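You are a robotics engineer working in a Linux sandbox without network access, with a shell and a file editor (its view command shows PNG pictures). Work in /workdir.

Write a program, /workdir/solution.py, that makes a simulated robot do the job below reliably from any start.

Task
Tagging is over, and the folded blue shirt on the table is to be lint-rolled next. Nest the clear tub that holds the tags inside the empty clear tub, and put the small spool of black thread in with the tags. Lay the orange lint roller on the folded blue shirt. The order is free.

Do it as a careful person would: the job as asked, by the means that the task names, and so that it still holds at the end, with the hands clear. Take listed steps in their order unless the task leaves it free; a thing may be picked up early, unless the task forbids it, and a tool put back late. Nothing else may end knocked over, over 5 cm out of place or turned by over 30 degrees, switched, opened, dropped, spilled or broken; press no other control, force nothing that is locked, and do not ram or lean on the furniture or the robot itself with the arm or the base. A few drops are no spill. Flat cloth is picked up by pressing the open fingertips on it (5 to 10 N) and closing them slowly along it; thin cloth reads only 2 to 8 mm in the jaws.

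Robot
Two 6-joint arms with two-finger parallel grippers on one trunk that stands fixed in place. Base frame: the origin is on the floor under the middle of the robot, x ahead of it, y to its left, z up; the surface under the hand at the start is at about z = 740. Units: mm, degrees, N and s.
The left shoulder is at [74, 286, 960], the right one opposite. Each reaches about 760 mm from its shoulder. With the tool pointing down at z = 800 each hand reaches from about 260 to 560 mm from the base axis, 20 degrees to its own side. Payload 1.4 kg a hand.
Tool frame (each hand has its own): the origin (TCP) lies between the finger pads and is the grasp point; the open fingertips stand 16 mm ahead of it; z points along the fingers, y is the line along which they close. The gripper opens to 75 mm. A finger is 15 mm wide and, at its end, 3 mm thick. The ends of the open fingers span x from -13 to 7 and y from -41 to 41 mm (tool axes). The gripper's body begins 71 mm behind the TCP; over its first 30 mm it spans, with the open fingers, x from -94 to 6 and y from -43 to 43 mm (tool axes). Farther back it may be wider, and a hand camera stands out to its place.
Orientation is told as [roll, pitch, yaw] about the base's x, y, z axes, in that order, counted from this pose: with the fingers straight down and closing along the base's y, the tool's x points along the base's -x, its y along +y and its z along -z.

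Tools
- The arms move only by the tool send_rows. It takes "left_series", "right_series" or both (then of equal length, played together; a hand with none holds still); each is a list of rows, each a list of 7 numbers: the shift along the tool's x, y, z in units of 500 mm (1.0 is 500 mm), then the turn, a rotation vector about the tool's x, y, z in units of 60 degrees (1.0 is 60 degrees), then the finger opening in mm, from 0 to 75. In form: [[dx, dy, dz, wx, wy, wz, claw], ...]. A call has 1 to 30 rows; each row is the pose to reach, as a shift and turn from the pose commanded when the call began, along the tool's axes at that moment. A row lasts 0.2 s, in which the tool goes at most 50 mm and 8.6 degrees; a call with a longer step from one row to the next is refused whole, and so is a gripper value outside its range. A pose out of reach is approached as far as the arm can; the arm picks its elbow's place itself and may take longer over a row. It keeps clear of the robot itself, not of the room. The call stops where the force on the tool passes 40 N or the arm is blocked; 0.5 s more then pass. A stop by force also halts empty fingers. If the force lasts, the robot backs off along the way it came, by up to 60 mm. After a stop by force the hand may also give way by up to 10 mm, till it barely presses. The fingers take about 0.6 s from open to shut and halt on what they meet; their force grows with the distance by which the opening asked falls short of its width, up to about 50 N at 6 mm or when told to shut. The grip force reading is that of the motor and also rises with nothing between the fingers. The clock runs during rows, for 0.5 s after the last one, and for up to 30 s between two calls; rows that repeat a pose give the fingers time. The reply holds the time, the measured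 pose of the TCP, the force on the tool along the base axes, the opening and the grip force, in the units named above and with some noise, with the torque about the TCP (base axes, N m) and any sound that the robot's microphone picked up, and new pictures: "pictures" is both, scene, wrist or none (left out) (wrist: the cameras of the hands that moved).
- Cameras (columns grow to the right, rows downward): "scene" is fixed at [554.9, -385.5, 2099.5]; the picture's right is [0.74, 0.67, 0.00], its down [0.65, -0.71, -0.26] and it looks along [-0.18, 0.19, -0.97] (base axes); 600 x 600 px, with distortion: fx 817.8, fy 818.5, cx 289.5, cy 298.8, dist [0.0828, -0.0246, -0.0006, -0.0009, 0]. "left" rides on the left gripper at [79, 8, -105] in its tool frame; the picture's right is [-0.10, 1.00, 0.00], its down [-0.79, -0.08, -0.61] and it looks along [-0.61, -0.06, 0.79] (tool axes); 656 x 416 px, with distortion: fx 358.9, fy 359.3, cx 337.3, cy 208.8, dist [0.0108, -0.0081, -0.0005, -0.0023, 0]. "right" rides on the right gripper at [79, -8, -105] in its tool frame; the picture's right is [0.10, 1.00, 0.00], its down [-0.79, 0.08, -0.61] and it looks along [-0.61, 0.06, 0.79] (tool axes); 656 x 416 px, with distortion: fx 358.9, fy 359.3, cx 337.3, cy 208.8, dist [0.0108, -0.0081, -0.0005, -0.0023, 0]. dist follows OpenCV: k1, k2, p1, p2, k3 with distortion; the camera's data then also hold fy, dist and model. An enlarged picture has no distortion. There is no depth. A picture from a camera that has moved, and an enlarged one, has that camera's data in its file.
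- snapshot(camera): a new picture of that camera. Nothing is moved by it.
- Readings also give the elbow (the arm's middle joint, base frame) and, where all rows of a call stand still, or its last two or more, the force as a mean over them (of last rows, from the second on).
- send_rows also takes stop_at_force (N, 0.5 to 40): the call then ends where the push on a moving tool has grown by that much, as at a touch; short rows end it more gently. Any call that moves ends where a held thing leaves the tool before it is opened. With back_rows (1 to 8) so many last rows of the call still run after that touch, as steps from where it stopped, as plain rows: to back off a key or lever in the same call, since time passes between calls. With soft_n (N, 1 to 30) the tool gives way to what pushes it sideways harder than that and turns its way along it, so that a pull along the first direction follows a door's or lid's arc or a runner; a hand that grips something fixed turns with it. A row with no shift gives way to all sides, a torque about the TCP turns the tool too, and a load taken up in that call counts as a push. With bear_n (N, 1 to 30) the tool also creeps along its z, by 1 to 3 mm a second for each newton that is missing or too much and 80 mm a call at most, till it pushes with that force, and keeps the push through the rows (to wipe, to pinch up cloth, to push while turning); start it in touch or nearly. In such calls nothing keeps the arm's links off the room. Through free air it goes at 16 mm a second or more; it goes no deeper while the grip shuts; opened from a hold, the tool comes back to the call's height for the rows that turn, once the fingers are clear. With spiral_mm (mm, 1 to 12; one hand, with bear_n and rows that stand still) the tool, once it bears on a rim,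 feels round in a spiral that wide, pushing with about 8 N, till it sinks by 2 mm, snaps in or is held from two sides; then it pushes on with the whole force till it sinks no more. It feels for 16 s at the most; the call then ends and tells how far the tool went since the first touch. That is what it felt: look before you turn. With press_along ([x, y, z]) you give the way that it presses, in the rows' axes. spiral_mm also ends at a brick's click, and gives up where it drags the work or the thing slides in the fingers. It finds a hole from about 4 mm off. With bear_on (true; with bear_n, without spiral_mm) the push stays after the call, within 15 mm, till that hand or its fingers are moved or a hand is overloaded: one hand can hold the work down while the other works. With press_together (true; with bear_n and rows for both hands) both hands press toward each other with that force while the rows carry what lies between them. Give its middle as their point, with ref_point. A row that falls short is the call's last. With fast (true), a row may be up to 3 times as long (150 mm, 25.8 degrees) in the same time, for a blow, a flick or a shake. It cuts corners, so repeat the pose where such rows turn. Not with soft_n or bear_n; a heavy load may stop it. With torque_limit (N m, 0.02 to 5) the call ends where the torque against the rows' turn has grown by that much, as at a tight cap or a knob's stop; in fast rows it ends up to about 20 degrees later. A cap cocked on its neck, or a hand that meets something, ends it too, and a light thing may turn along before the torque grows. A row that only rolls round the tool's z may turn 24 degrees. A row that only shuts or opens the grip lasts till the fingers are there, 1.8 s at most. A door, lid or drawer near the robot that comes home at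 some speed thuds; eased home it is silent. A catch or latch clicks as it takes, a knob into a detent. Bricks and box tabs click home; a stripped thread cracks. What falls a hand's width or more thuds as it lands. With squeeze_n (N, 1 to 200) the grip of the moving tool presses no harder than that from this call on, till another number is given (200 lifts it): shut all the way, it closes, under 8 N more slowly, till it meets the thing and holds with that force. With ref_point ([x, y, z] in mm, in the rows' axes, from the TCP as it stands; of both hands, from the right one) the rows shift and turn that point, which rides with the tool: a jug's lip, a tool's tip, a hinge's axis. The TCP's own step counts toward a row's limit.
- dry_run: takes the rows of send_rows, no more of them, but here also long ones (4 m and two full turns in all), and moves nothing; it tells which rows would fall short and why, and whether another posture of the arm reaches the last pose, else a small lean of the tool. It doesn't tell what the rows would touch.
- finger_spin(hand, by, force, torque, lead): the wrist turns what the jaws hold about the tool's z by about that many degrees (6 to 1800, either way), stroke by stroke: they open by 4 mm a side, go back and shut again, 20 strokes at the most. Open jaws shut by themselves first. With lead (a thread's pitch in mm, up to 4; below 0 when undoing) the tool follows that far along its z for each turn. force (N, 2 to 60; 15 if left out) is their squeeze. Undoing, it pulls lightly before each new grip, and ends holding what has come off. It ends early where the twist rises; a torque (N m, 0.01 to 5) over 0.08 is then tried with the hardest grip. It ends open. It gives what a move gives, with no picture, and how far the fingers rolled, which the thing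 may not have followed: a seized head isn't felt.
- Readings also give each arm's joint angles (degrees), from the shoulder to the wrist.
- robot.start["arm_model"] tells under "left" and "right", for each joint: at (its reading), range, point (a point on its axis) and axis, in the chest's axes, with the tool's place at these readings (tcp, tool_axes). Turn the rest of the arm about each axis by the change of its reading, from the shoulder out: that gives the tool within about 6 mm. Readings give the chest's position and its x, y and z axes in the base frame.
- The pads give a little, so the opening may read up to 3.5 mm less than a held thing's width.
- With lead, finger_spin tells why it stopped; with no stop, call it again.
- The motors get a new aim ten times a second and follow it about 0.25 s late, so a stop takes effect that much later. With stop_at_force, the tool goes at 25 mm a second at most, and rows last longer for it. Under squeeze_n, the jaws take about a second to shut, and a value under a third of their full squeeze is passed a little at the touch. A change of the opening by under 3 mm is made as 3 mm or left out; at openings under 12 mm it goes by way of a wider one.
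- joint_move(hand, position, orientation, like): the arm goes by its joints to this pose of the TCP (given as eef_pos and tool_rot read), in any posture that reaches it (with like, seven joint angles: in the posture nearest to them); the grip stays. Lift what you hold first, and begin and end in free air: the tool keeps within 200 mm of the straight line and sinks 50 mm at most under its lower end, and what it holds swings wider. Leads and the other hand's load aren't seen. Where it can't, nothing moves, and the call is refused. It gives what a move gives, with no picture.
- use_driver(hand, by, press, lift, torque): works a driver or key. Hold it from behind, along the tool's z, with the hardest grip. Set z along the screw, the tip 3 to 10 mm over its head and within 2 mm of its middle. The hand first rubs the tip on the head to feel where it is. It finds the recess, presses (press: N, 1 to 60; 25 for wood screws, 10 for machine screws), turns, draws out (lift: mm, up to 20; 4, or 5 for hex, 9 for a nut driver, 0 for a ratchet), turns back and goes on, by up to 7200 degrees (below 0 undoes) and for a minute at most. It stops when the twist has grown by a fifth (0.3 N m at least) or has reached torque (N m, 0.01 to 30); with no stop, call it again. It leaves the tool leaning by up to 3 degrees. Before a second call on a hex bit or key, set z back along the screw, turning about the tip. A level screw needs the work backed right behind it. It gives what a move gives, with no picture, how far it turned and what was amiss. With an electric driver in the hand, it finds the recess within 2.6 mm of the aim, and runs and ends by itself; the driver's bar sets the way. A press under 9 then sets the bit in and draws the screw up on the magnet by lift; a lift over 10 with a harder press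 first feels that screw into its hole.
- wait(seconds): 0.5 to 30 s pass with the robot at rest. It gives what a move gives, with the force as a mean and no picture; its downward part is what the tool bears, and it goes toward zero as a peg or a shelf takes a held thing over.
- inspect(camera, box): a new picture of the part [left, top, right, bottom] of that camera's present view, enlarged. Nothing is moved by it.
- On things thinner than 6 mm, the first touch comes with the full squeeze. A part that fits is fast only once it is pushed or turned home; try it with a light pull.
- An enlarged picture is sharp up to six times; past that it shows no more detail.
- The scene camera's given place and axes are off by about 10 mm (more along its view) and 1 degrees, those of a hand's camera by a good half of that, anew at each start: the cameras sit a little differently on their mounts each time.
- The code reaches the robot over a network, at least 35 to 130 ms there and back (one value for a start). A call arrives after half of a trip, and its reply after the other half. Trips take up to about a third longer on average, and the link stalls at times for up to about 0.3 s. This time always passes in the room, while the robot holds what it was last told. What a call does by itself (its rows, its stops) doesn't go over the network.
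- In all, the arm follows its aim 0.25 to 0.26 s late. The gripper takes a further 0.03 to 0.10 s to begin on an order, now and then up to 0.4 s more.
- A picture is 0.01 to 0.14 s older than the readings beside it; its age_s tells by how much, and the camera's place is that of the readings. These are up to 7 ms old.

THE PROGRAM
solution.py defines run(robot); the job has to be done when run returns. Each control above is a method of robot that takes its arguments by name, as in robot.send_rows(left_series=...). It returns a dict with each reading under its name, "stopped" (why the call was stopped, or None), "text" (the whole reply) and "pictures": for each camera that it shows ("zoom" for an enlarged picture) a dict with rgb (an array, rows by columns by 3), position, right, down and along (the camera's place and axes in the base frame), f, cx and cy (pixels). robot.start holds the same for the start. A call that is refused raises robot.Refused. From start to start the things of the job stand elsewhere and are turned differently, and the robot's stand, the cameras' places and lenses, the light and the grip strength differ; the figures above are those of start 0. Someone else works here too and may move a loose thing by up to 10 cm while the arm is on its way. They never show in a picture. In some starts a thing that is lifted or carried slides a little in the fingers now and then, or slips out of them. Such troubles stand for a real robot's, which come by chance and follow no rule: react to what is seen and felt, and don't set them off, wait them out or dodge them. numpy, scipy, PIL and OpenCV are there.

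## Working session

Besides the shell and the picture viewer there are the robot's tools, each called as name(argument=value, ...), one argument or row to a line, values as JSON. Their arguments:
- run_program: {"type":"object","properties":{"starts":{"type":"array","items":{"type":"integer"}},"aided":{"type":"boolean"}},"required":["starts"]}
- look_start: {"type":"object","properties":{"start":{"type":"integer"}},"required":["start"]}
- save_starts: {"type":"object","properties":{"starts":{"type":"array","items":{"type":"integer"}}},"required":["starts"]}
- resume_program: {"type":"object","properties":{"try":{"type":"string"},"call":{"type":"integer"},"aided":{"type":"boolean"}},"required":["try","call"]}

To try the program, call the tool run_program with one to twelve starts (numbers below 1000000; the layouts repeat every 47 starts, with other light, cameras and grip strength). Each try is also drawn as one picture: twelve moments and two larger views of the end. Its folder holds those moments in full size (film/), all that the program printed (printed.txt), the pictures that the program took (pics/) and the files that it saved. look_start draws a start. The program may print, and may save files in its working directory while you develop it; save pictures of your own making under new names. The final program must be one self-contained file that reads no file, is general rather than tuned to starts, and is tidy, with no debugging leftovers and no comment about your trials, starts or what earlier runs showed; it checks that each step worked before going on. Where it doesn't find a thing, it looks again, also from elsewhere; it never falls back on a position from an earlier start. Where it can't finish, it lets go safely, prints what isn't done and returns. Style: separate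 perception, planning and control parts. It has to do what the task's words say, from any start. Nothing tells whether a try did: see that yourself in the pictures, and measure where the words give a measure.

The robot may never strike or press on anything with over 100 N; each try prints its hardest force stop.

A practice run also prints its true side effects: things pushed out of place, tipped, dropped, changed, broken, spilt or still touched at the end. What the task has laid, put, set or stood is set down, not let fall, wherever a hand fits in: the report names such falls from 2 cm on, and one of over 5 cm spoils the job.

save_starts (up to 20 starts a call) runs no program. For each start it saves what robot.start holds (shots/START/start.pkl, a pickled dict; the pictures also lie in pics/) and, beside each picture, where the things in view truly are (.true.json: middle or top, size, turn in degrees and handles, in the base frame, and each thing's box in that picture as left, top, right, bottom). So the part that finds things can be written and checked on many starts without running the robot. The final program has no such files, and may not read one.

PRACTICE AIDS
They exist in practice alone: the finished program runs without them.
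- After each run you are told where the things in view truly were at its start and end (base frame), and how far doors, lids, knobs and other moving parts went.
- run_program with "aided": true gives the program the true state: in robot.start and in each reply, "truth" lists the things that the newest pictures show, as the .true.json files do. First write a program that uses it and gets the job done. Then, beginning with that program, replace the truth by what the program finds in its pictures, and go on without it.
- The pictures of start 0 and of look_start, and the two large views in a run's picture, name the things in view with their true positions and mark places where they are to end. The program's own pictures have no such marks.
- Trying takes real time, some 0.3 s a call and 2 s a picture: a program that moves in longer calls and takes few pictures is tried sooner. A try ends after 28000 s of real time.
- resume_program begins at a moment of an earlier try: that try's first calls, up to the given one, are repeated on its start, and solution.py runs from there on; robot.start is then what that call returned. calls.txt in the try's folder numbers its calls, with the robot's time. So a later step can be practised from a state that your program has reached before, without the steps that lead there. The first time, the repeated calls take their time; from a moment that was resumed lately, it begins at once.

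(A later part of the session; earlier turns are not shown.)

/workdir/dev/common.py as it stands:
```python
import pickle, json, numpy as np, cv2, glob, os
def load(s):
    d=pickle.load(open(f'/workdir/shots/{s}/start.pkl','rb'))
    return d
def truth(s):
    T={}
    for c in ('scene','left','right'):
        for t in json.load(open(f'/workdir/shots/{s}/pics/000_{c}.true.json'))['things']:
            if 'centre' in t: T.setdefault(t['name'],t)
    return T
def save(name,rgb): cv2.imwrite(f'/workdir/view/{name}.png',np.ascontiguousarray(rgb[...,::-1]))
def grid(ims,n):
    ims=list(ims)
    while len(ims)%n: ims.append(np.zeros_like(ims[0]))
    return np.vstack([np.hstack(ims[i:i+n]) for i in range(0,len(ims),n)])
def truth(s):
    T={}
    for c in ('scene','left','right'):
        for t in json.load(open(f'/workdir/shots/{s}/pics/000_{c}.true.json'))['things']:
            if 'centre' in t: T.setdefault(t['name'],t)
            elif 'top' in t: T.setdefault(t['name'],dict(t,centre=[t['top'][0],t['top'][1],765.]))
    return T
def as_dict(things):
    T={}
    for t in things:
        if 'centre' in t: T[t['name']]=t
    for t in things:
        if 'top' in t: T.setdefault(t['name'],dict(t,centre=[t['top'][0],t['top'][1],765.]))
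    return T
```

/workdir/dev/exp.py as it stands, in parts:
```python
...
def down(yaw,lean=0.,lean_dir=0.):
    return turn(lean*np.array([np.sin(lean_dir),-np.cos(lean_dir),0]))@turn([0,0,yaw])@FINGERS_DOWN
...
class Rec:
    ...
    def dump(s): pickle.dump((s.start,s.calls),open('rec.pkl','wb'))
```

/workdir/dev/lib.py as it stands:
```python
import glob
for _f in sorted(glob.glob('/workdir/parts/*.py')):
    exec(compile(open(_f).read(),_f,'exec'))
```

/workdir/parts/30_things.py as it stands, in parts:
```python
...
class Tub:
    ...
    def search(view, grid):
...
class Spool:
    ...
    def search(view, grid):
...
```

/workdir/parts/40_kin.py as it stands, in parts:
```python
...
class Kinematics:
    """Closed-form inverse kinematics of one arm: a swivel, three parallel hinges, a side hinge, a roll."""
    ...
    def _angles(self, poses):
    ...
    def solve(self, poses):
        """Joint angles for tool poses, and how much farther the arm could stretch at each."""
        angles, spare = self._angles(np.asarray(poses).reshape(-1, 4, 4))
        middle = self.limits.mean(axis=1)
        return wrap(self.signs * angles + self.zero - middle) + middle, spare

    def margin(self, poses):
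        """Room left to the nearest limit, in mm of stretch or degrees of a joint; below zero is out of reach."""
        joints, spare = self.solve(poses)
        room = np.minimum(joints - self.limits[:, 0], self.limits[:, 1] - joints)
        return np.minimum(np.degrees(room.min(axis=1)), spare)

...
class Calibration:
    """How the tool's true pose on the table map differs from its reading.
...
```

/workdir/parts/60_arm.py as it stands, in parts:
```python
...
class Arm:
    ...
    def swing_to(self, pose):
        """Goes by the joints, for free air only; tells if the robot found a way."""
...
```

View /workdir/view/a.png

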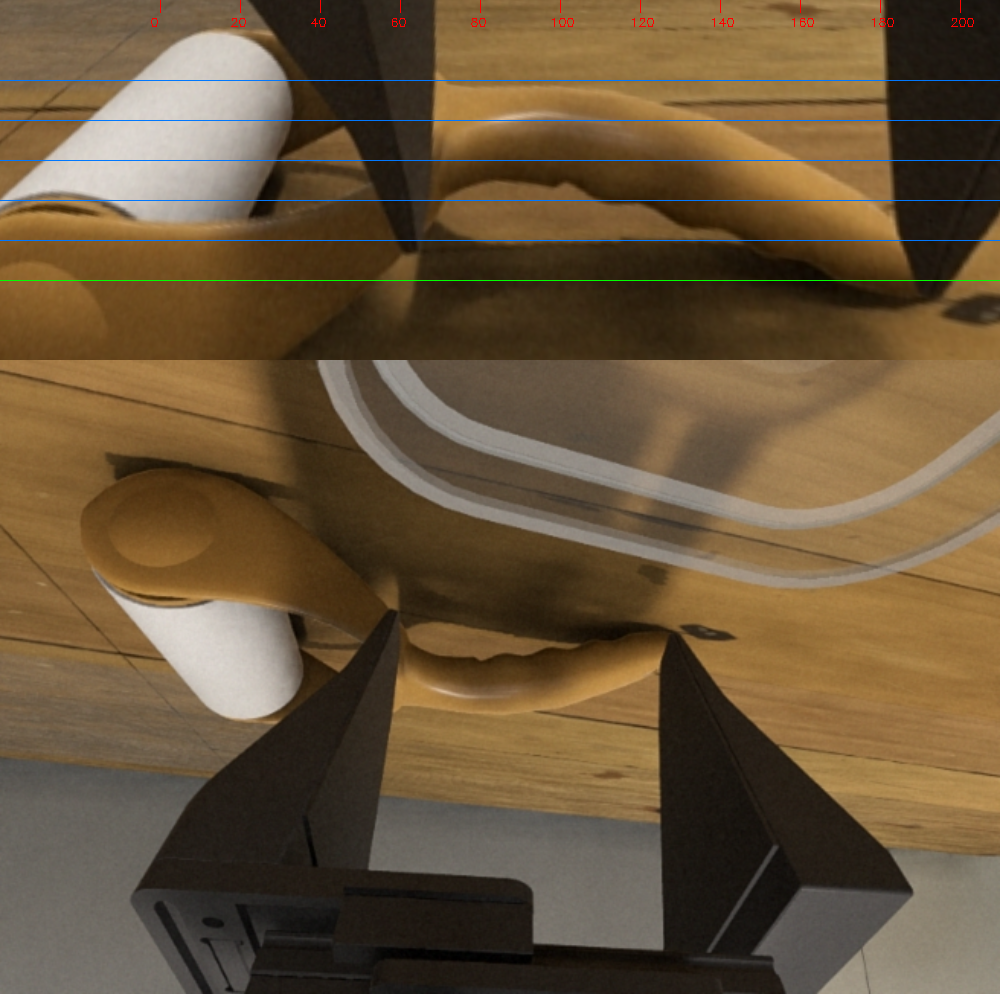

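```bash
cd /workdir
ls runs/005_start0 runs/005_start0/pics | head -60; cat runs/005_start0/printed.txt | cut -c1-260; cat dev/t8.py; cat dev/t10.py dev/t11.py; nproc; free -g
```

```text
runs/005_start0:
calls.txt
film
film.png
log.pkl
pics
printed.txt
solution.py

runs/005_start0/pics:
000_left.json
000_left.png
000_right.json
000_right.png
000_scene.json
000_scene.png
003_zoom.json
003_zoom.png
004_zoom.json
004_zoom.png
005_zoom.json
005_zoom.png
006_zoom.json
006_zoom.png
007_zoom.json
007_zoom.png
008_zoom.json
008_zoom.png
009_zoom.json
009_zoom.png
010_zoom.json
010_zoom.png
011_zoom.json
011_zoom.png
014_left.json
014_left.png
020_left.json
020_left.png
024_left.json
024_left.png
030_left.json
030_left.png
032_left.json
032_left.png
033_scene.json
033_scene.png
035_left.json
035_left.png
036_scene.json
036_scene.png
039_left.json
039_left.png
040_scene.json
040_scene.png
042_left.json
042_left.png
043_scene.json
043_scene.png
049_left.json
049_left.png
setup 15.66361403465271
0 1 17.27054897176282
0 -1 -11.581772755965611
1 1 -19.98545051630265
1 -1 -70.38616387242087
(0.940618564521416, 0.8995215957554077)
err [ 0.2 -0.   0.5]
(0.6062180687649885, 0.6696819032788107) [ 386.4 -118.5  737.6] rot [-0.8  1.4 87.6] 0.8670886075949367 0.5563380281690141 err [  7.3 -14.1  -0.7]
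err [ 0.9 -0.2  0.1]
(0.8219818119379372, 0.8288521036736713) [ 385.  -117.8  738.2] rot [-0.7  0.6 88.1] 0.8356164383561644 0.5140845070422535 err [ 2.2 -0.1  0.2]
err [ 0.9  0.8 -0.6] [[-0.36, -0.73, -0.14, -0.76, -0.26, -0.25], [0.21, 0.48, 0.89, 0.06, 0.1, 0.32]]
err [ 1.  -1.3  3. ] [[-0.25, -0.78, -0.14, -0.24, -0.1, -0.25], [0.21, 0.48, 0.21, 0.06, 0.1, 0.32]]
err [ 2.5 -1.2  2.8] [[-0.25, -0.78, -0.73, -0.24, -0.1, -0.29], [0.1, 0.48, 0.21, 0.26, 0.09, 0.32]]
open [-2.  -2.4 -3.8] rot [ 0.4 -0.3  0.2] 0.8
shut gap 5.8 30.8 tool in tub [-3.1 -1.2  3.7] rot [10.4  0.5  0.2] 0.94 0.37 tub z/tilt 745.8 7.4 {'centre': [370.0, -83.0, 771.0], 'yaw': 87.0, 'tilt': 7, 'foot_top_z': [738.0, 804.0]} [3.8, -4.0, 1.5] 
up gap 5.3 24.5 tool in tub [-0.9 -0.5 -2.2] rot [10.1  0.6  0.7] 0.87 0.39 tub z/tilt 745.9 9.7 {'centre': [370.0, -74.0, 775.0], 'yaw': 88.0, 'tilt': 12, 'foot_top_z': [737.0, 813.0]} [-0.2, 0.3, -2.8] 
5s gap 5.3 23.9 tool in tub [-1.5 -0.6 -2. ] rot [10.6  0.6  0.9] 0.88 0.39 tub z/tilt 746.5 10.1 {'centre': [371.0, -74.0, 775.0], 'yaw': 88.0, 'tilt': 13, 'foot_top_z': [737.0, 814.0]} [1.9, -0.5, -2.3] 
up75 gap 5.3 23.8 tool in tub [-0.8 -0.2 -3.3] rot [10.3  0.6  0.9] 0.81 0.39 tub z/tilt 802.3 9.8 {'centre': [371.0, -75.0, 833.0], 'yaw': 87.0, 'tilt': 13, 'foot_top_z': [794.0, 872.0]} [-0.2, -0.2, -3.1] 
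over gap 5.3 23.6 tool in tub [-0.7  0.2  2.5] rot [13.2  0.1  0.4] 0.87 0.39 tub z/tilt 812.3 2.7 {'centre': [417.0, 195.0, 839.0], 'yaw': 117.0, 'tilt': 3, 'foot_top_z': [808.0, 870.0]} [-0.3, -0.9, -2.6] 
low [-1.1  0.6  0. ] rot [ 0.   0.  -0.6] 0.4866666666666667 0.528169014084507
z65 gap 5.3 23.4 tool in tub [-1.9 -0.3  6.4] rot [14.9 -0.2  0.1] 0.88 0.39 tub z/tilt 806.3 2.1 {'centre': [416.0, 194.0, 830.0], 'yaw': 117.0, 'tilt': 1, 'foot_top_z': [804.0, 857.0]} [-3.1, -1.0, -0.1] 
z45 gap 5.3 23.2 tool in tub [-1.6 -1.2 -2.6] rot [10.7  0.5  0.8] 0.9 0.39 tub z/tilt 782.2 2.6 {'centre': [415.0, 196.0, 811.0], 'yaw': 117.0, 'tilt': 1, 'foot_top_z': [785.0, 837.0]} [0.4, -0.1, 1.0] 
z30 gap 5.3 23.8 tool in tub [-1.5  0.6  3.9] rot [14.3  0.1  0.5] 0.87 0.39 tub z/tilt 768.8 1.0 {'centre': [415.0, 196.0, 795.0], 'yaw': 117.0, 'tilt': 1, 'foot_top_z': [768.0, 821.0]} [-2.7, -0.7, -0.1] 
z22 gap 5.3 23.2 tool in tub [-2.1  0.6  3.9] rot [14.5  0.4  0.6] 0.8 0.39 tub z/tilt 760.8 1.4 {'centre': [416.0, 195.0, 787.0], 'yaw': 117.0, 'tilt': 1, 'foot_top_z': [760.0, 813.0]} [4.9, -0.1, -1.6] 
z17 gap 5.3 23.6 tool in tub [-2.  -3.  -2.8] rot [10.3  0.2  0.6] 0.86 0.39 tub z/tilt 755.2 2.9 {'centre': [414.0, 195.0, 784.0], 'yaw': 117.0, 'tilt': 1, 'foot_top_z': [757.0, 811.0]} [-3.3, 0.7, 1.1] 
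z14 gap 5.3 23.6 tool in tub [-1.  -2.6 -3.7] rot [10.1  0.1  0.5] 0.88 0.4 tub z/tilt 752.9 3.5 {'centre': [416.0, 195.0, 782.0], 'yaw': 117.0, 'tilt': 1, 'foot_top_z': [756.0, 809.0]} [0.0, 0.2, 4.3] 
z11 gap 5.3 23.8 tool in tub [-0.9 -2.7 -3.6] rot [10.   0.   0.4] 0.87 0.39 tub z/tilt 751.3 3.7 {'centre': [416.0, 194.0, 781.0], 'yaw': 117.0, 'tilt': 1, 'foot_top_z': [754.0, 807.0]} [-2.2, 2.0, 7.5] 
open gap 20.2 0.0 tool in tub [0.4 2.4 0.7] rot [ 8.3 -0.1 -1.1] 0.63 0.52 tub z/tilt 750.1 5.3 {'centre': [417.0, 190.0, 781.0], 'yaw': 116.0, 'tilt': 0, 'foot_top_z': [756.0, 807.0]} [-0.6, 1.0, 2.8] 
total 248.36166644096375
import sys,time; sys.path.insert(0,'/workdir/dev')
from common import *
from lib import *
np.set_printoptions(precision=1,suppress=True,linewidth=200)
def draw(im,v,P,c):
    for p in v.project(P): cv2.circle(im,(int(p[0]*16),int(p[1]*16)),12,c,-1,cv2.LINE_AA,4)
if __name__=='__main__':
  ims=[]
  for s in (0,3,7,9,12):
    D=pickle.load(open(f'/workdir/dev/d{s}.pkl','rb')); T=D['T']
    v=stitch([e['pic'] for e in D['log'] if e['kind']=='tile']); v.balanced(colour_cast(v))
    g=Grid([50,-800],[950,750],2.0); print('start',s)
    def rep(n,fits,t,ref):
        print(n,'%.1fs'%(time.time()-t),ref,[(f.pose[:3,3].round().tolist(),int(np.degrees(yaw_of(f.pose))),round(float(f.share),2)) for f in sorted(fits,key=lambda f:-f.share)[:3]])
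    t=time.time(); F=Tub.search(v,g); rep('tub',F,t,[T[n]['centre'][:2] for n in ('tag tub','lower plastic tub')]); print([round(Tub.dark_share(v,f.pose),2) for f in F[:2]])
    t=time.time(); F=Spool.search(v,g); rep('spool',F,t,T['thread spool']['centre'])
    t=time.time(); F=Roller.search(v,g); rep('roller',F,t,(T['lint roller']['centre'],T['lint roller']['yaw']-90)); R=max(F,key=lambda f:f.share).pose
    print(Roller.handle_evidence(v,R),Roller.handle_evidence(v,R@flat_pose(0,0,np.pi,0)))
    t=time.time(); S=Shirt.search(v,g); print('shirt',S.middle(),S.whole,T['folded blue shirt']['centre'],time.time()-t)
    for e in D['log']:
        if e['kind']=='wrist' and e['name']=='lint roller' and len(ims)<6:
            w=View(e['pic']); w.pose=e['pose']; w.balanced(colour_cast(w)); f=Roller.fit(w,R); print('  wrist roller',f.pose[:3,3]-R[:3,3],np.degrees(yaw_of(f.pose)-yaw_of(R)).round(1),f.share,f.in_view)
            im=w.rgb.copy(); draw(im,w,transform(f.pose,Roller.roll_edges(w,f.pose).points[::2]),(255,0,0)); draw(im,w,transform(f.pose,Roller.handle_edges().points[::2]),(0,255,0))
            for side in (-1,1): draw(im,w,transform(f.pose,Roller.on_axis(Roller.FORK[:,0],side*Roller.FORK[:,1])+[0,0,10]),(0,0,255))
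            ims.append(im)
  save('a',grid(ims,2))
import sys,time; sys.path.insert(0,'/workdir/dev')
from common import *
from lib import *
np.set_printoptions(precision=1,suppress=True,linewidth=200)
for s in (0,7,12):
    D=pickle.load(open(f'/workdir/dev/d{s}.pkl','rb')); K={h:Kinematics(D['start'],h) for h in HANDS}; C=Calibration(K)
    W=[e for e in D['log'] if e['kind']=='wrist' and e['ok']]
    for e in W:
        h=e['hand']; tic=[x['tool_in_cam'] for x in W if x['hand']==h]; M=tic[0].copy(); M[:3,3]=np.median([t[:3,3] for t in tic],axis=0)
        read=read_tool_pose(e['read'],h); true=e['pose']@M
        r=step_between(C.true_pose(h,read),true); C.learn(h,read,true)
        print(s,h,e['name'][:6],r[:3],np.degrees(r[3:]),' cmd-read',np.degrees(K[h].solve(e['cmd'])[0]-K[h].solve(read)[0])[0])
    print(C.values[:3],np.degrees(C.values[3:6]),np.degrees(C.values[7:]))
import sys; sys.path.insert(0,'/workdir/dev')
from common import *
from lib import *
from t8 import draw
np.set_printoptions(precision=1,suppress=True,linewidth=200)
st,calls=pickle.load(open('/workdir/runs/006_start0/rec.pkl','rb'))
for i,(n,k,r) in enumerate(calls):
    if n=='send_rows' and i>37: print(i,len(k['right_series']),r['time'],r['right_eef_pos'],r['right_tool_rot'],r['right_finger_gap'],r['stopped'],r['right_ft_force'],[x for x in r if 'short' in x])
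L=pickle.load(open('/workdir/runs/006_start0/log.pkl','rb')); ims=[]
for j,(rgb,pose,P) in enumerate(L):
    w=View(dict(st['pictures']['right'],rgb=rgb)); w.pose=pose; im=rgb.copy()
    if j<3:
        draw(im,w,transform(P,Roller.roll_edges(w,P).points[::2]),(255,0,0)); draw(im,w,transform(P,Roller.on_axis(np.arange(70,194,4.),0.)),(0,255,0))
    ims.append(im)
save('a',grid([ims[i] for i in (0,1,2,4,5,6)],2))
2
               total        used        free      shared  buff/cache   available
Mem:               3           0           3           0           0           3
Swap:              0           0           0
```

```bash
cd /workdir && cat runs/005_start0/solution.py; cat runs/005_start0/calls.txt | cut -c1-150 | head -40
```

```text
import sys; sys.path.insert(0,'/workdir/dev')
from exp import *
import time
def run(robot):
    t0=time.time(); A,C,M,v,g,tag,low=setup(robot); print('setup',time.time()-t0)
    a=A['left']; log=[]
    # pinch the long wall nearest to the left arm
    best=None
    for k in (0,1):
        P=tag@flat_pose(0,0,np.pi*k,0)
        for flip in (1,-1):
            G=make_pose(np.array([[0,flip,0],[flip,0,0],[0,0,-1.]]).T,[60.3,0,51+16-12])
            m=a.kinematics.margin(P@G)[0]; print(k,flip,m)
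            if best is None or m>best[0]: best=(m,P,G)
    _,tag,G=best
    a.swing_to(raised(tag@G,110)); w=a.look(M); print(w.agreement)
    for h in (40,15):
        a.move_to(raised(tag@G,h)); print('err',step_between(a.pose(),raised(tag@G,h))[:3]); w=a.look(M,[transform(tag,Tub.body())]); f=Tub.fit(w,tag); print(w.agreement,desc(f.pose),f.share,f.in_view,'err',step_between(a.pose(),raised(tag@G,h))[:3]); tag=f.pose
        a.set_fingers(24.)
    for i in range(3):
        a.follow([tag@G],8); print('err',step_between(a.pose(),tag@G)[:3],np.degrees(a.lag).round(2).tolist())
    w=a.look(M,[transform(tag,Tub.body())]); f=Tub.fit(w,tag); print('open',desc(inverse(inverse(f.pose)@w.pose@a.mount())@G),f.share); log.append(w)
    def held(name):
        w=a.look(M,[transform(a.pose()@inverse(G),Tub.body())]); tool=w.pose@a.mount(); log.append(w)
        cand=np.array([tool@make_pose(np.eye(3),[0,0,4+dz])@make_pose(turn([ax,ay,0]))@make_pose(np.eye(3),[0,dy,-4])@inverse(G) for ax in rad(np.arange(-24,25,1.5)) for ay in rad(np.arange(-6,7,2)) for dz in (-3,0,3) for dy in (-2,0,2)])
        E=Tub.EDGES; sc=edge_evidence(w,w.whiteness(),Edges(E.points[::2],E.along[::2],E.paler[::2]),cand,3,.12)
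        f=fit_edges(w,blur(w.whiteness(),.7),Tub.shape,cand[sc.argmax()],FREE)
        r=robot.snapshot(camera='scene')
        print(name,'gap',a.gap(),a.reply['left_grip_force'],'tool in tub',desc(inverse(G)@inverse(f.pose)@tool),round(f.share,2),round(f.in_view,2),'tub z/tilt',f.pose[2,3].round(1),np.degrees(tilt_of(f.pose)).round(1),tr(r,'tag tub'),a.reply['left_ft_force'],r['text'][:0])
        return inverse(f.pose)@tool
    a.set_fingers(0.,squeeze_n=25); held('shut')
    a.follow([raised(tag@G,25)],8); held('up')
    a.reply=robot.wait(seconds=5); held('5s')
    a.follow([raised(tag@G,75)],12); H=held('up75')
    cands=[low@flat_pose(0,0,np.pi*k,0) for k in (0,1)]; low=max(cands,key=lambda p:a.kinematics.margin(p@H)[0]-np.degrees(gap_between(p,tag)[1])*.2)
    a.move_to(raised(low,65)@H); H=held('over')
    w=log[-1]; f=Tub.fit(w,low,freedom=ON_TABLE); print('low',desc(inverse(low)@f.pose),f.share,f.in_view)
    if f.share>.4: low=f.pose
    for z in (65,45,30,22,17,14,11):
        a.move_to(raised(low,z)@H,8,tries=2); held(f'z{z}')
    a.set_fingers(20.); held('open')
    a.follow([raised(a.pose(),60)],10); w=a.look(M); log.append(w)
    pickle.dump([(w.rgb,w.pose) for w in log],open('log.pkl','wb'))
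    print('total',time.time()-t0)
1 2.1 s joint_move
2 3.7 s joint_move
3 3.8 s inspect
4 3.8 s inspect
5 3.9 s inspect
6 4.0 s inspect
7 4.0 s inspect
8 4.1 s inspect
9 4.2 s inspect
10 4.2 s inspect
11 4.3 s inspect
12 6.5 s snapshot
13 13.2 s send_rows
14 14.2 s send_rows
15 15.2 s send_rows
16 16.1 s send_rows
17 16.2 s snapshot
18 18.5 s send_rows
19 19.6 s send_rows
20 19.7 s snapshot
21 20.7 s send_rows
22 21.9 s send_rows
23 22.8 s send_rows
24 23.8 s send_rows
25 23.9 s snapshot
26 25.5 s send_rows
27 25.5 s snapshot
28 26.0 s snapshot
29 27.2 s send_rows
30 27.3 s snapshot
31 27.7 s snapshot
32 33.3 s wait
33 33.4 s snapshot
34 33.8 s snapshot
35 35.6 s send_rows
36 35.6 s snapshot
37 36.1 s snapshot
38 39.2 s send_rows
39 40.2 s send_rows
40 41.1 s send_rows
```

```bash
cd /workdir && cat > dev/lag.py <<'EOF'
import sys; sys.path.insert(0,'/workdir/dev')
from exp import *
def lags(path):
    st,calls=pickle.load(open(path,'rb'))[:2]
    K={h:Kinematics(st,h) for h in HANDS}; cmd={h:read_tool_pose(st,h) for h in HANDS}; last=dict(cmd); out=[]
    for i,(n,k,o) in enumerate(calls):
        if isinstance(o,str): continue
        if n=='joint_move':
            h=k['hand']; cmd[h]=make_pose(Rotation.from_euler('xyz',k['orientation'],degrees=True).as_matrix()@FINGERS_DOWN,k['position'])
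        elif n=='send_rows':
            h='left' if 'left_series' in k else 'right'; r=np.array(k[h+'_series'][-1]); cmd[h]=cmd[h]@make_pose(turn(r[3:6]*rad(60)),r[:3]*500)
            if 'out of reach' in o['text'] or o['stopped']: break
        else: continue
        now=read_tool_pose(o,h); q=K[h].solve([last[h],now,cmd[h]])[0]; last[h]=now
        out.append((i,n,h,np.degrees(q[1]-q[0]),np.degrees(q[2]-q[1]),np.degrees(q[1])))
    return out
if __name__=='__main__':
    np.set_printoptions(precision=2,suppress=True,linewidth=200,formatter={'float':lambda x:'%6.2f'%x})
    for i,n,h,dq,lag,q in lags(sys.argv[1]): print(i,n[:5],h[0],dq,lag)
EOF
python3 dev/lag.py runs/006_start0/rec.pkl
```

```text
0 joint l [-115.60  -7.00   8.08  -0.76   0.25 -45.50] [ -0.09  -0.53   0.31   0.32  -0.40   0.01]
1 joint r [-75.36   5.75  -8.52   2.70   0.77  -5.66] [ -0.16   0.31  -0.32   0.40  -0.40   0.04]
11 joint r [ 85.07  22.63 -19.25  -3.57  -0.72  -1.73] [ -0.20   0.53  -0.17   0.23   0.32  -0.39]
13 send_ r [ 12.46   2.56  27.67 -59.69   9.54  18.60] [  0.26   0.66   0.23  -0.15   0.37   0.35]
15 send_ r [  0.50  -6.90  -6.04  12.10   0.07   0.53] [  0.23  -0.86  -0.18  -0.02   0.13   0.29]
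16 send_ r [-14.50   1.37   4.86  21.67  -9.08 -13.47] [ -0.14   0.78  -0.03   0.78  -0.37  -0.41]
17 send_ r [ -0.05   1.97   1.65  -2.82  -0.06  -0.04] [ -0.10   0.77   0.15  -0.19  -0.31  -0.37]
18 send_ r [  0.03   0.28   0.06  -0.35   0.00   0.03] [ -0.13   0.69   0.25  -0.22  -0.31  -0.40]
19 send_ r [  0.01   0.07   0.35  -0.42   0.00   0.01] [ -0.14   0.84   0.06  -0.17  -0.31  -0.41]
20 send_ r [ -0.02   0.19   0.23  -0.52   0.01  -0.02] [ -0.12   0.86  -0.01  -0.02  -0.31  -0.38]
21 send_ r [  0.01   0.25   0.13  -0.29  -0.01   0.01] [ -0.12   0.82   0.01  -0.10  -0.31  -0.39]
22 send_ r [ -0.01   0.03  -0.07   0.13  -0.01  -0.01] [ -0.11   0.57  -0.07   0.13  -0.30  -0.38]
23 send_ r [  0.03   0.01  -0.02   0.11  -0.01  -0.07] [ -0.15   0.35  -0.21   0.39  -0.29  -0.32]
24 send_ r [ -0.04  -0.10   0.09   0.32   0.08   0.06] [ -0.11   0.24  -0.46   0.44  -0.37  -0.38]
25 send_ r [ -0.02  -0.03  -0.02   0.25  -0.02  -0.02] [ -0.09   0.06  -0.60   0.57  -0.35  -0.36]
26 send_ r [ -0.03  -0.00  -0.05   0.46  -0.03  -0.03] [ -0.06  -0.14  -0.72   0.49  -0.32  -0.33]
27 send_ r [  0.05   0.10  -0.36   0.46  -0.02  -0.05] [ -0.11  -0.44  -0.53   0.40  -0.31  -0.28]
28 send_ r [ -0.06  -0.11  -0.15   0.36  -0.01   0.04] [ -0.04  -0.53  -0.56   0.41  -0.30  -0.31]
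29 send_ r [ -0.01  -2.69  -3.82   6.61  -0.01  -0.01] [ -0.03  -0.88  -0.25   0.36  -0.30  -0.30]
30 send_ r [  0.03   2.11   3.43  -7.04   0.01   0.03] [ -0.06   0.67   0.34  -0.28  -0.30  -0.33]
31 send_ r [ -0.09  -2.22  -3.03   6.86  -0.02  -0.09] [  0.03  -0.77  -0.65   0.54  -0.29  -0.25]
32 send_ r [  1.72   3.64  -8.24   3.29   0.05   1.62] [  0.30   0.78  -0.84   0.48  -0.28   0.13]
33 send_ r [ -3.78  -8.52  14.41  -5.09  -0.05  -3.68] [ -0.17  -0.74   0.69  -0.32  -0.34  -0.44]
34 send_ r [ -0.05   0.03   0.00   0.07  -0.00   0.05] [ -0.12  -0.76   0.69  -0.39  -0.34  -0.49]
35 send_ r [  7.66  29.96 -41.36   1.56   3.11 105.98] [  0.15   0.58  -0.14   0.14   0.12   0.40]
36 send_ r [ -0.23  -0.07  -0.14  -0.35  -0.40   0.25] [  0.02  -0.98   0.13  -0.44  -0.21   0.24]
38 send_ r [  0.03  -0.39   0.59  -0.59   0.08   0.22] [ -0.01  -0.59  -0.46   0.16  -0.28   0.02]
39 send_ r [ -0.32   5.01   1.81  -8.45   0.09  -1.03] [ -0.33   1.20   0.66  -0.78   0.26  -0.26]
40 send_ r [ -0.16   0.38   0.34  -0.52  -0.34   0.21] [ -0.36   1.49   0.75  -0.55   0.78   0.17]
41 send_ r [ -0.01   0.05  -0.08   0.12  -0.06  -0.10] [ -0.19   1.73   0.94   0.25   1.37  -0.18]
42 send_ r [  0.02  -0.07   0.19  -0.18   0.13  -0.01] [ -0.18   2.04   0.93   0.45   1.81   0.12]
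43 send_ r [ -0.03   0.05   0.01   0.53   0.22  -0.09] [ -0.15   1.98   0.93  -0.08   1.59   0.21]
45 send_ r [ -0.01  -2.30  -2.92   6.62   1.43   0.30] [ -0.05  -1.68  -0.09  -0.20   1.00  -0.00]
49 send_ r [-53.18 -28.53  51.84 -21.50  -9.40 -49.94] [ -0.11   0.58  -0.98   0.47  -0.42  -0.32]
50 send_ r [  0.34  -1.93  -1.13   1.10  -0.29   0.06] [  0.05  -1.03  -0.76   0.01  -0.36  -0.36]
51 send_ r [ -0.10   0.60   1.30  -1.01   0.65  -0.20] [ -0.11   0.58   0.09  -0.04   0.33  -0.27]
52 send_ r [  0.03  -0.03  -1.45   1.07  -0.48   0.10] [ -0.06  -0.15  -0.32  -0.47  -0.45   0.15]
55 send_ r [  0.40   4.67   4.44  -9.62   1.04   0.20] [  0.31   0.82   0.26  -0.55   0.55   0.13]
56 send_ r [  0.15   0.04  -0.04   0.10  -0.16   0.08] [  0.42   1.04   0.44  -0.74  -0.74  -0.04]
58 send_ r [ -0.09  -0.11  -0.40  -0.09  -0.35   0.16] [  0.50   1.15   0.84  -0.65  -0.40  -0.19]
59 send_ r [ -0.55  -9.07  -0.14   8.97  -0.25  -0.83] [ -0.21  -0.65  -0.54   0.43  -0.00  -0.49]
60 send_ r [ -0.04   0.00   0.03  -0.05  -0.03  -0.54] [ -0.17  -0.65  -0.57   0.48   0.03   0.05]
62 send_ r [ 26.30 -10.71  12.22   7.81   5.54 -63.72] [  0.29  -0.80   0.41  -0.21   0.36  -0.36]
64 send_ r [ -3.59 -23.09  29.61 -30.33  -5.42  -3.11] [ -0.04  -0.57   0.38  -0.37  -0.11   0.13]
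```

```bash
cd /workdir && cat > solution.py <<'EOF'
import sys; sys.path.insert(0,'/workdir/dev')
from exp import *
import time
def run(robot):
    st=robot.start; K={h:Kinematics(st,h) for h in HANDS}; C=Calibration(K); A={h:Arm(robot,h,C) for h in HANDS}
    A['left'].swing_to(make_pose(down(rad(70)),[160,570,990]))
    a=A['right']; a.swing_to(make_pose(down(0),[400,-300,860])); base=a.commanded.copy()
    def rows(P): 
        R=inverse(base)@P; return [*(R[:3,3]/500),*(turn_vector(R[:3,:3])/rad(60)),75.]
    out=[]; t=time.time(); shown=0
    for y in (-340,-150):
      for yaw in (0,45,90,-90):
        for lean in (0,15,30,45):
            Ps=[make_pose(down(rad(yaw),rad(lean),0),[x,y,765]) for x in range(420,180,-10)]
            r=robot.dry_run(right_series=[rows(P) for P in Ps])
            if shown<2: print(list(r.keys())); print(r['text']); shown+=1
            out.append((y,yaw,lean,Ps,r['text'],K['right'].margin(Ps)))
    r=robot.dry_run(right_series=[rows(base)]); print(r['text'])
    print(time.time()-t); pickle.dump((st,out),open('dry.pkl','wb'))
EOF
```

```text
(no output)
```

run_program(
  starts=[0],
  aided=true,
)

```text
start 0: the program ran to its end; ended at 5 s after 35 calls; force stops 0; side effects: none; picture: runs/007_start0/film.png
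truly, at the start (base frame, mm): tag tub middle [369.0, -82.0, 765.0], turned 87.0 degrees; lower plastic tub top [417.0, 193.0, 742.0], turned 118.0 degrees; thread spool middle [317.0, -341.0, 761.0], turned -66.0 degrees; tag tub top [369.0, -82.0, 742.0], turned 87.0 degrees; lint roller middle [576.0, -113.0, 763.0], turned -179.0 degrees; folded blue shirt middle [403.0, -481.0, 742.0], its own corners [[510.0, -437.0, 741.0], [518.0, -489.0, 741.0], [484.0, -393.0, 742.0], [508.0, -538.0, 743.0]], 30% lying open; tag string middle [333.0, -49.0, 748.0]; hank of tag string middle [314.0, -88.0, 753.0]; bare black tag card middle [353.0, -70.0, 746.0], turned 86.0 degrees; bare black tag card middle [351.0, -70.0, 745.0], turned 90.0 degrees; strung brown hang tag middle [358.0, -82.0, 747.0], turned -8.0 degrees; bare black tag card middle [381.0, -71.0, 743.0], turned 88.0 degrees; strung black hang tag middle [392.0, -83.0, 747.0], turned 173.0 degrees; tag string middle [412.0, -113.0, 746.0]; lower plastic tub middle [417.0, 193.0, 765.0], turned 118.0 degrees; length of tag string middle [430.0, -79.0, 744.0]
truly, at the end (base frame, mm): tag tub middle [369.0, -82.0, 765.0], turned 87.0 degrees; lower plastic tub top [417.0, 193.0, 742.0], turned 118.0 degrees; thread spool middle [317.0, -341.0, 761.0], turned -66.0 degrees; tag tub top [369.0, -82.0, 742.0], turned 87.0 degrees; lint roller middle [576.0, -113.0, 763.0], turned -179.0 degrees; folded blue shirt middle [403.0, -481.0, 742.0], its own corners [[510.0, -437.0, 741.0], [518.0, -489.0, 741.0], [484.0, -393.0, 742.0], [508.0, -538.0, 743.0]], 30% lying open; shirt button middle [447.0, -474.0, 746.0], turned -81.0 degrees; tag string middle [412.0, -113.0, 746.0]; sticky roll middle [578.0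, -199.0, 763.0], turned to -5.9 degrees (shut 0.0, open 360.0); shirt button middle [350.0, -489.0, 744.0], turned -81.0 degrees; strung black hang tag middle [392.0, -83.0, 747.0], turned 173.0 degrees; strung brown hang tag middle [358.0, -82.0, 747.0], turned -8.0 degrees; length of tag string middle [430.0, -79.0, 744.0]; hank of tag string middle [314.0, -88.0, 753.0]; bare black tag card middle [375.0, -71.0, 745.0], turned 87.0 degrees; bare black tag card middle [381.0, -71.0, 743.0], turned 88.0 degrees
truly, parts that move: sticky roll turns from 0 (shut) to 360 (open) degrees: -5.9 at the start, -5.9 to -5.9 on the way, -5.9 at the end
['stopped', 'text', 'right hand would fall short', 'truth', 'pictures']
right hand would fall short: row 24 (row 24: the arm would meet the robot's body; short by 12.0 mm and 0.0 degrees; no clear posture reaches the last pose from here; it does with the tool turned by [-11.0, 11.0, 0.0] degrees about the base axes)
['stopped', 'text', 'right hand would fall short', 'truth', 'pictures']
right hand would fall short: row 14, 15, 16, 17, 18, 19, 20, 21, 22, 23, 24 (row 14: the arm would meet the robot's body; short by 5.0 mm and 0.0 degrees; no clear posture reaches the last pose from here; it does with the tool turned by [-20.0, 21.0, -5.0] degrees about the base axes)
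every row is in reach
7.865310430526733
```

```bash
cd /workdir && cat > dev/t14.py <<'EOF'
import sys,re; sys.path.insert(0,'/workdir/dev')
from exp import *
st,out=pickle.load(open('/workdir/runs/007_start0/dry.pkl','rb'))
K=Kinematics(st,'right')
for y,yaw,lean,Ps,text,m in out:
    r=re.search(r'short: row ([\d, ]+)\(row \d+: ([^;]*);',text)
    if not r: print(y,yaw,lean,'ok',m[-1].round()); continue
    rows=[int(x) for x in r.group(1).replace(',',' ').split()]; P=Ps[rows[0]-1]
    w=transform(P,K.wrist_in_tool); ang=K._angles(P[None])[0][0]
    print(y,yaw,lean,rows[0],len(rows),'x',P[0,3],'cam',transform(P,[79,-8,-105]),'wrist',w,'m',m[rows[0]-1].round(),np.degrees(K.solve(P)[0][0]).round(),r.group(2)[:40])
EOF
python3 dev/t14.py
```

```text
-340 0 0 24 1 x 190.0 cam [ 111. -348.  870.] wrist [ 233.9 -340.1  931.3] m 18.0 [-13.   7. 157.  17.  90. -13.] the arm would meet the robot's body
-340 0 15 14 11 x 290.0 cam [ 186.5 -348.   846. ] wrist [ 289.4 -340.1  937. ] m 27.0 [-10.  12. 148.   5.  87. -10.] the arm would meet the robot's body
-340 0 30 12 13 x 310.0 cam [ 189.1 -348.   816.4] wrist [ 264.9 -340.1  931. ] m 16.0 [-11.   9. 159. -17.  84. -10.] the arm would meet the robot's body
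-340 0 45 12 13 x 310.0 cam [ 179.9 -348.   783.4] wrist [ 223.5 -340.1  913.7] m 3.0 [-14.  14. 172. -50.  80. -10.] the arm would meet the robot's body
-340 45 0 23 2 x 200.0 cam [ 149.8 -401.5  870. ] wrist [ 231.1 -309.   931.3] m 17.0 [ -3.   5. 158.  17.  90. -48.] the arm would meet the robot's body
-340 45 15 18 7 x 250.0 cam [ 174.3 -401.5  853.4] wrist [ 237.  -309.   933.7] m 14.0 [ -3.   3. 161.   1.  89. -48.] the arm would meet the robot's body
-340 45 30 15 10 x 280.0 cam [ 184.  -401.5  830.8] wrist [ 223.8 -309.   924.6] m 6.0 [ -3.   3. 169. -22.  88. -48.] the arm would meet the robot's body
-340 45 45 13 12 x 300.0 cam [ 190.3 -401.5  803.7] wrist [ 204.4 -309.   904.6] m -3.0 [ -4.  20. 178. -62.  87. -48.] joint 3 at its end (1 is at the shoulder
-340 90 0 21 4 x 220.0 cam [ 228. -419.  870.] wrist [ 220.1 -296.1  931.3] m 14.0 [  1.   3. 161.  16.  90. -89.] the arm would meet the robot's body
-340 90 15 20 5 x 230.0 cam [ 210.6 -419.   868.5] wrist [ 187.  -296.1  925.7] m 2.0 [  2.  -5. 173.  -2.  90. -88.] the arm would meet the robot's body
-340 90 30 16 9 x 270.0 cam [ 224.4 -419.   859.9] wrist [ 186.9 -296.1  909.1] m -3.0 [  2.   7. 178. -35.  91. -88.] joint 3 at its end (1 is at the shoulder
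-340 90 45 11 14 x 320.0 cam [ 251.4 -419.   844.9] wrist [ 202.5 -296.1  882.6] m -2.0 [  2.  37. 177. -79.  91. -89.] joint 3 at its end (1 is at the shoulder
-340 -90 0 21 4 x 220.0 cam [ 212. -261.  870.] wrist [ 219.9 -383.9  931.3] m 19.0 [-28.   7. 156.  17.  90.  62.] the arm would meet the robot's body
-340 -90 15 20 5 x 230.0 cam [ 195.1 -261.   864.4] wrist [ 186.9 -383.9  925.6] m 8.0 [-33.   1. 167.  -0.  82.  57.] the arm would meet the robot's body
-340 -90 30 19 6 x 240.0 cam [ 180.6 -261.   851.9] wrist [ 156.8 -383.9  909. ] m -1.0 [-41.   5. 176. -25.  71.  53.] the arm would meet the robot's body
-340 -90 45 14 11 x 290.0 cam [ 210.1 -261.   833.6] wrist [ 172.4 -383.9  882.5] m -2.0 [-37.  32. 177. -68.  65.  62.] joint 3 at its end (1 is at the shoulder
-150 0 0 ok 30.0
-150 0 15 14 11 x 290.0 cam [ 186.5 -158.   846. ] wrist [ 289.4 -150.1  937. ] m 37.0 [ 33.  19. 138.  11.  98.  32.] the arm would meet the robot's body
-150 0 30 12 13 x 310.0 cam [ 189.1 -158.   816.4] wrist [ 264.9 -150.1  931. ] m 28.0 [ 36.  16. 147.  -8. 107.  32.] the arm would meet the robot's body
-150 0 45 12 13 x 310.0 cam [ 179.9 -158.   783.4] wrist [ 223.5 -150.1  913.7] m 17.0 [ 43.  17. 158. -32. 119.  33.] the arm would meet the robot's body
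-150 45 0 23 2 x 200.0 cam [ 149.8 -211.5  870. ] wrist [ 231.1 -119.   931.3] m 35.0 [ 47.  18. 140.  22.  90.   2.] the arm would meet the robot's body
-150 45 15 18 7 x 250.0 cam [ 174.3 -211.5  853.4] wrist [ 237.  -119.   933.7] m 33.0 [ 46.  17. 142.  11. 101.  -0.] the arm would meet the robot's body
-150 45 30 15 10 x 280.0 cam [ 184.  -211.5  830.8] wrist [ 223.8 -119.   924.6] m 27.0 [ 48.  16. 148.  -6. 112.  -1.] the arm would meet the robot's body
-150 45 45 13 12 x 300.0 cam [ 190.3 -211.5  803.7] wrist [ 204.4 -119.   904.6] m 20.0 [ 51.  21. 155. -27. 124.  -3.] the arm would meet the robot's body
-150 90 0 21 4 x 220.0 cam [ 228. -229.  870.] wrist [ 220.1 -106.1  931.3] m 36.0 [ 50.  19. 139.  22.  90. -40.] the arm would meet the robot's body
-150 90 15 20 5 x 230.0 cam [ 210.6 -229.   868.5] wrist [ 187.  -106.1  925.7] m 28.0 [ 57.  15. 147.   9. 102. -34.] the arm would meet the robot's body
-150 90 30 19 6 x 240.0 cam [ 194.4 -229.   859.9] wrist [ 156.9 -106.1  909.1] m 22.0 [ 63.  17. 153.  -5. 117. -30.] the arm would meet the robot's body
-150 90 45 14 11 x 290.0 cam [ 221.4 -229.   844.9] wrist [ 172.5 -106.1  882.6] m 20.0 [ 60.  27. 155. -29. 128. -39.] the arm would meet the robot's body
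-150 -90 0 18 7 x 250.0 cam [242. -71. 870.] wrist [ 249.9 -193.9  931.3] m -1.0 [ 29.  13. 148.  19.  90. 119.] joint 6 at its end (1 is at the shoulder
-150 -90 15 15 10 x 280.0 cam [245.1 -71.  864.4] wrist [ 236.9 -193.9  925.6] m -2.0 [ 31.  11. 154.   2.  98. 120.] joint 6 at its end (1 is at the shoulder
-150 -90 30 13 12 x 300.0 cam [240.6 -71.  851.9] wrist [ 216.8 -193.9  909. ] m -2.0 [ 34.  14. 163. -22. 106. 120.] joint 6 at its end (1 is at the shoulder
-150 -90 45 12 13 x 310.0 cam [230.1 -71.  833.6] wrist [ 192.4 -193.9  882.5] m -2.0 [ 39.  28. 170. -57. 116. 120.] joint 6 at its end (1 is at the shoulder
```

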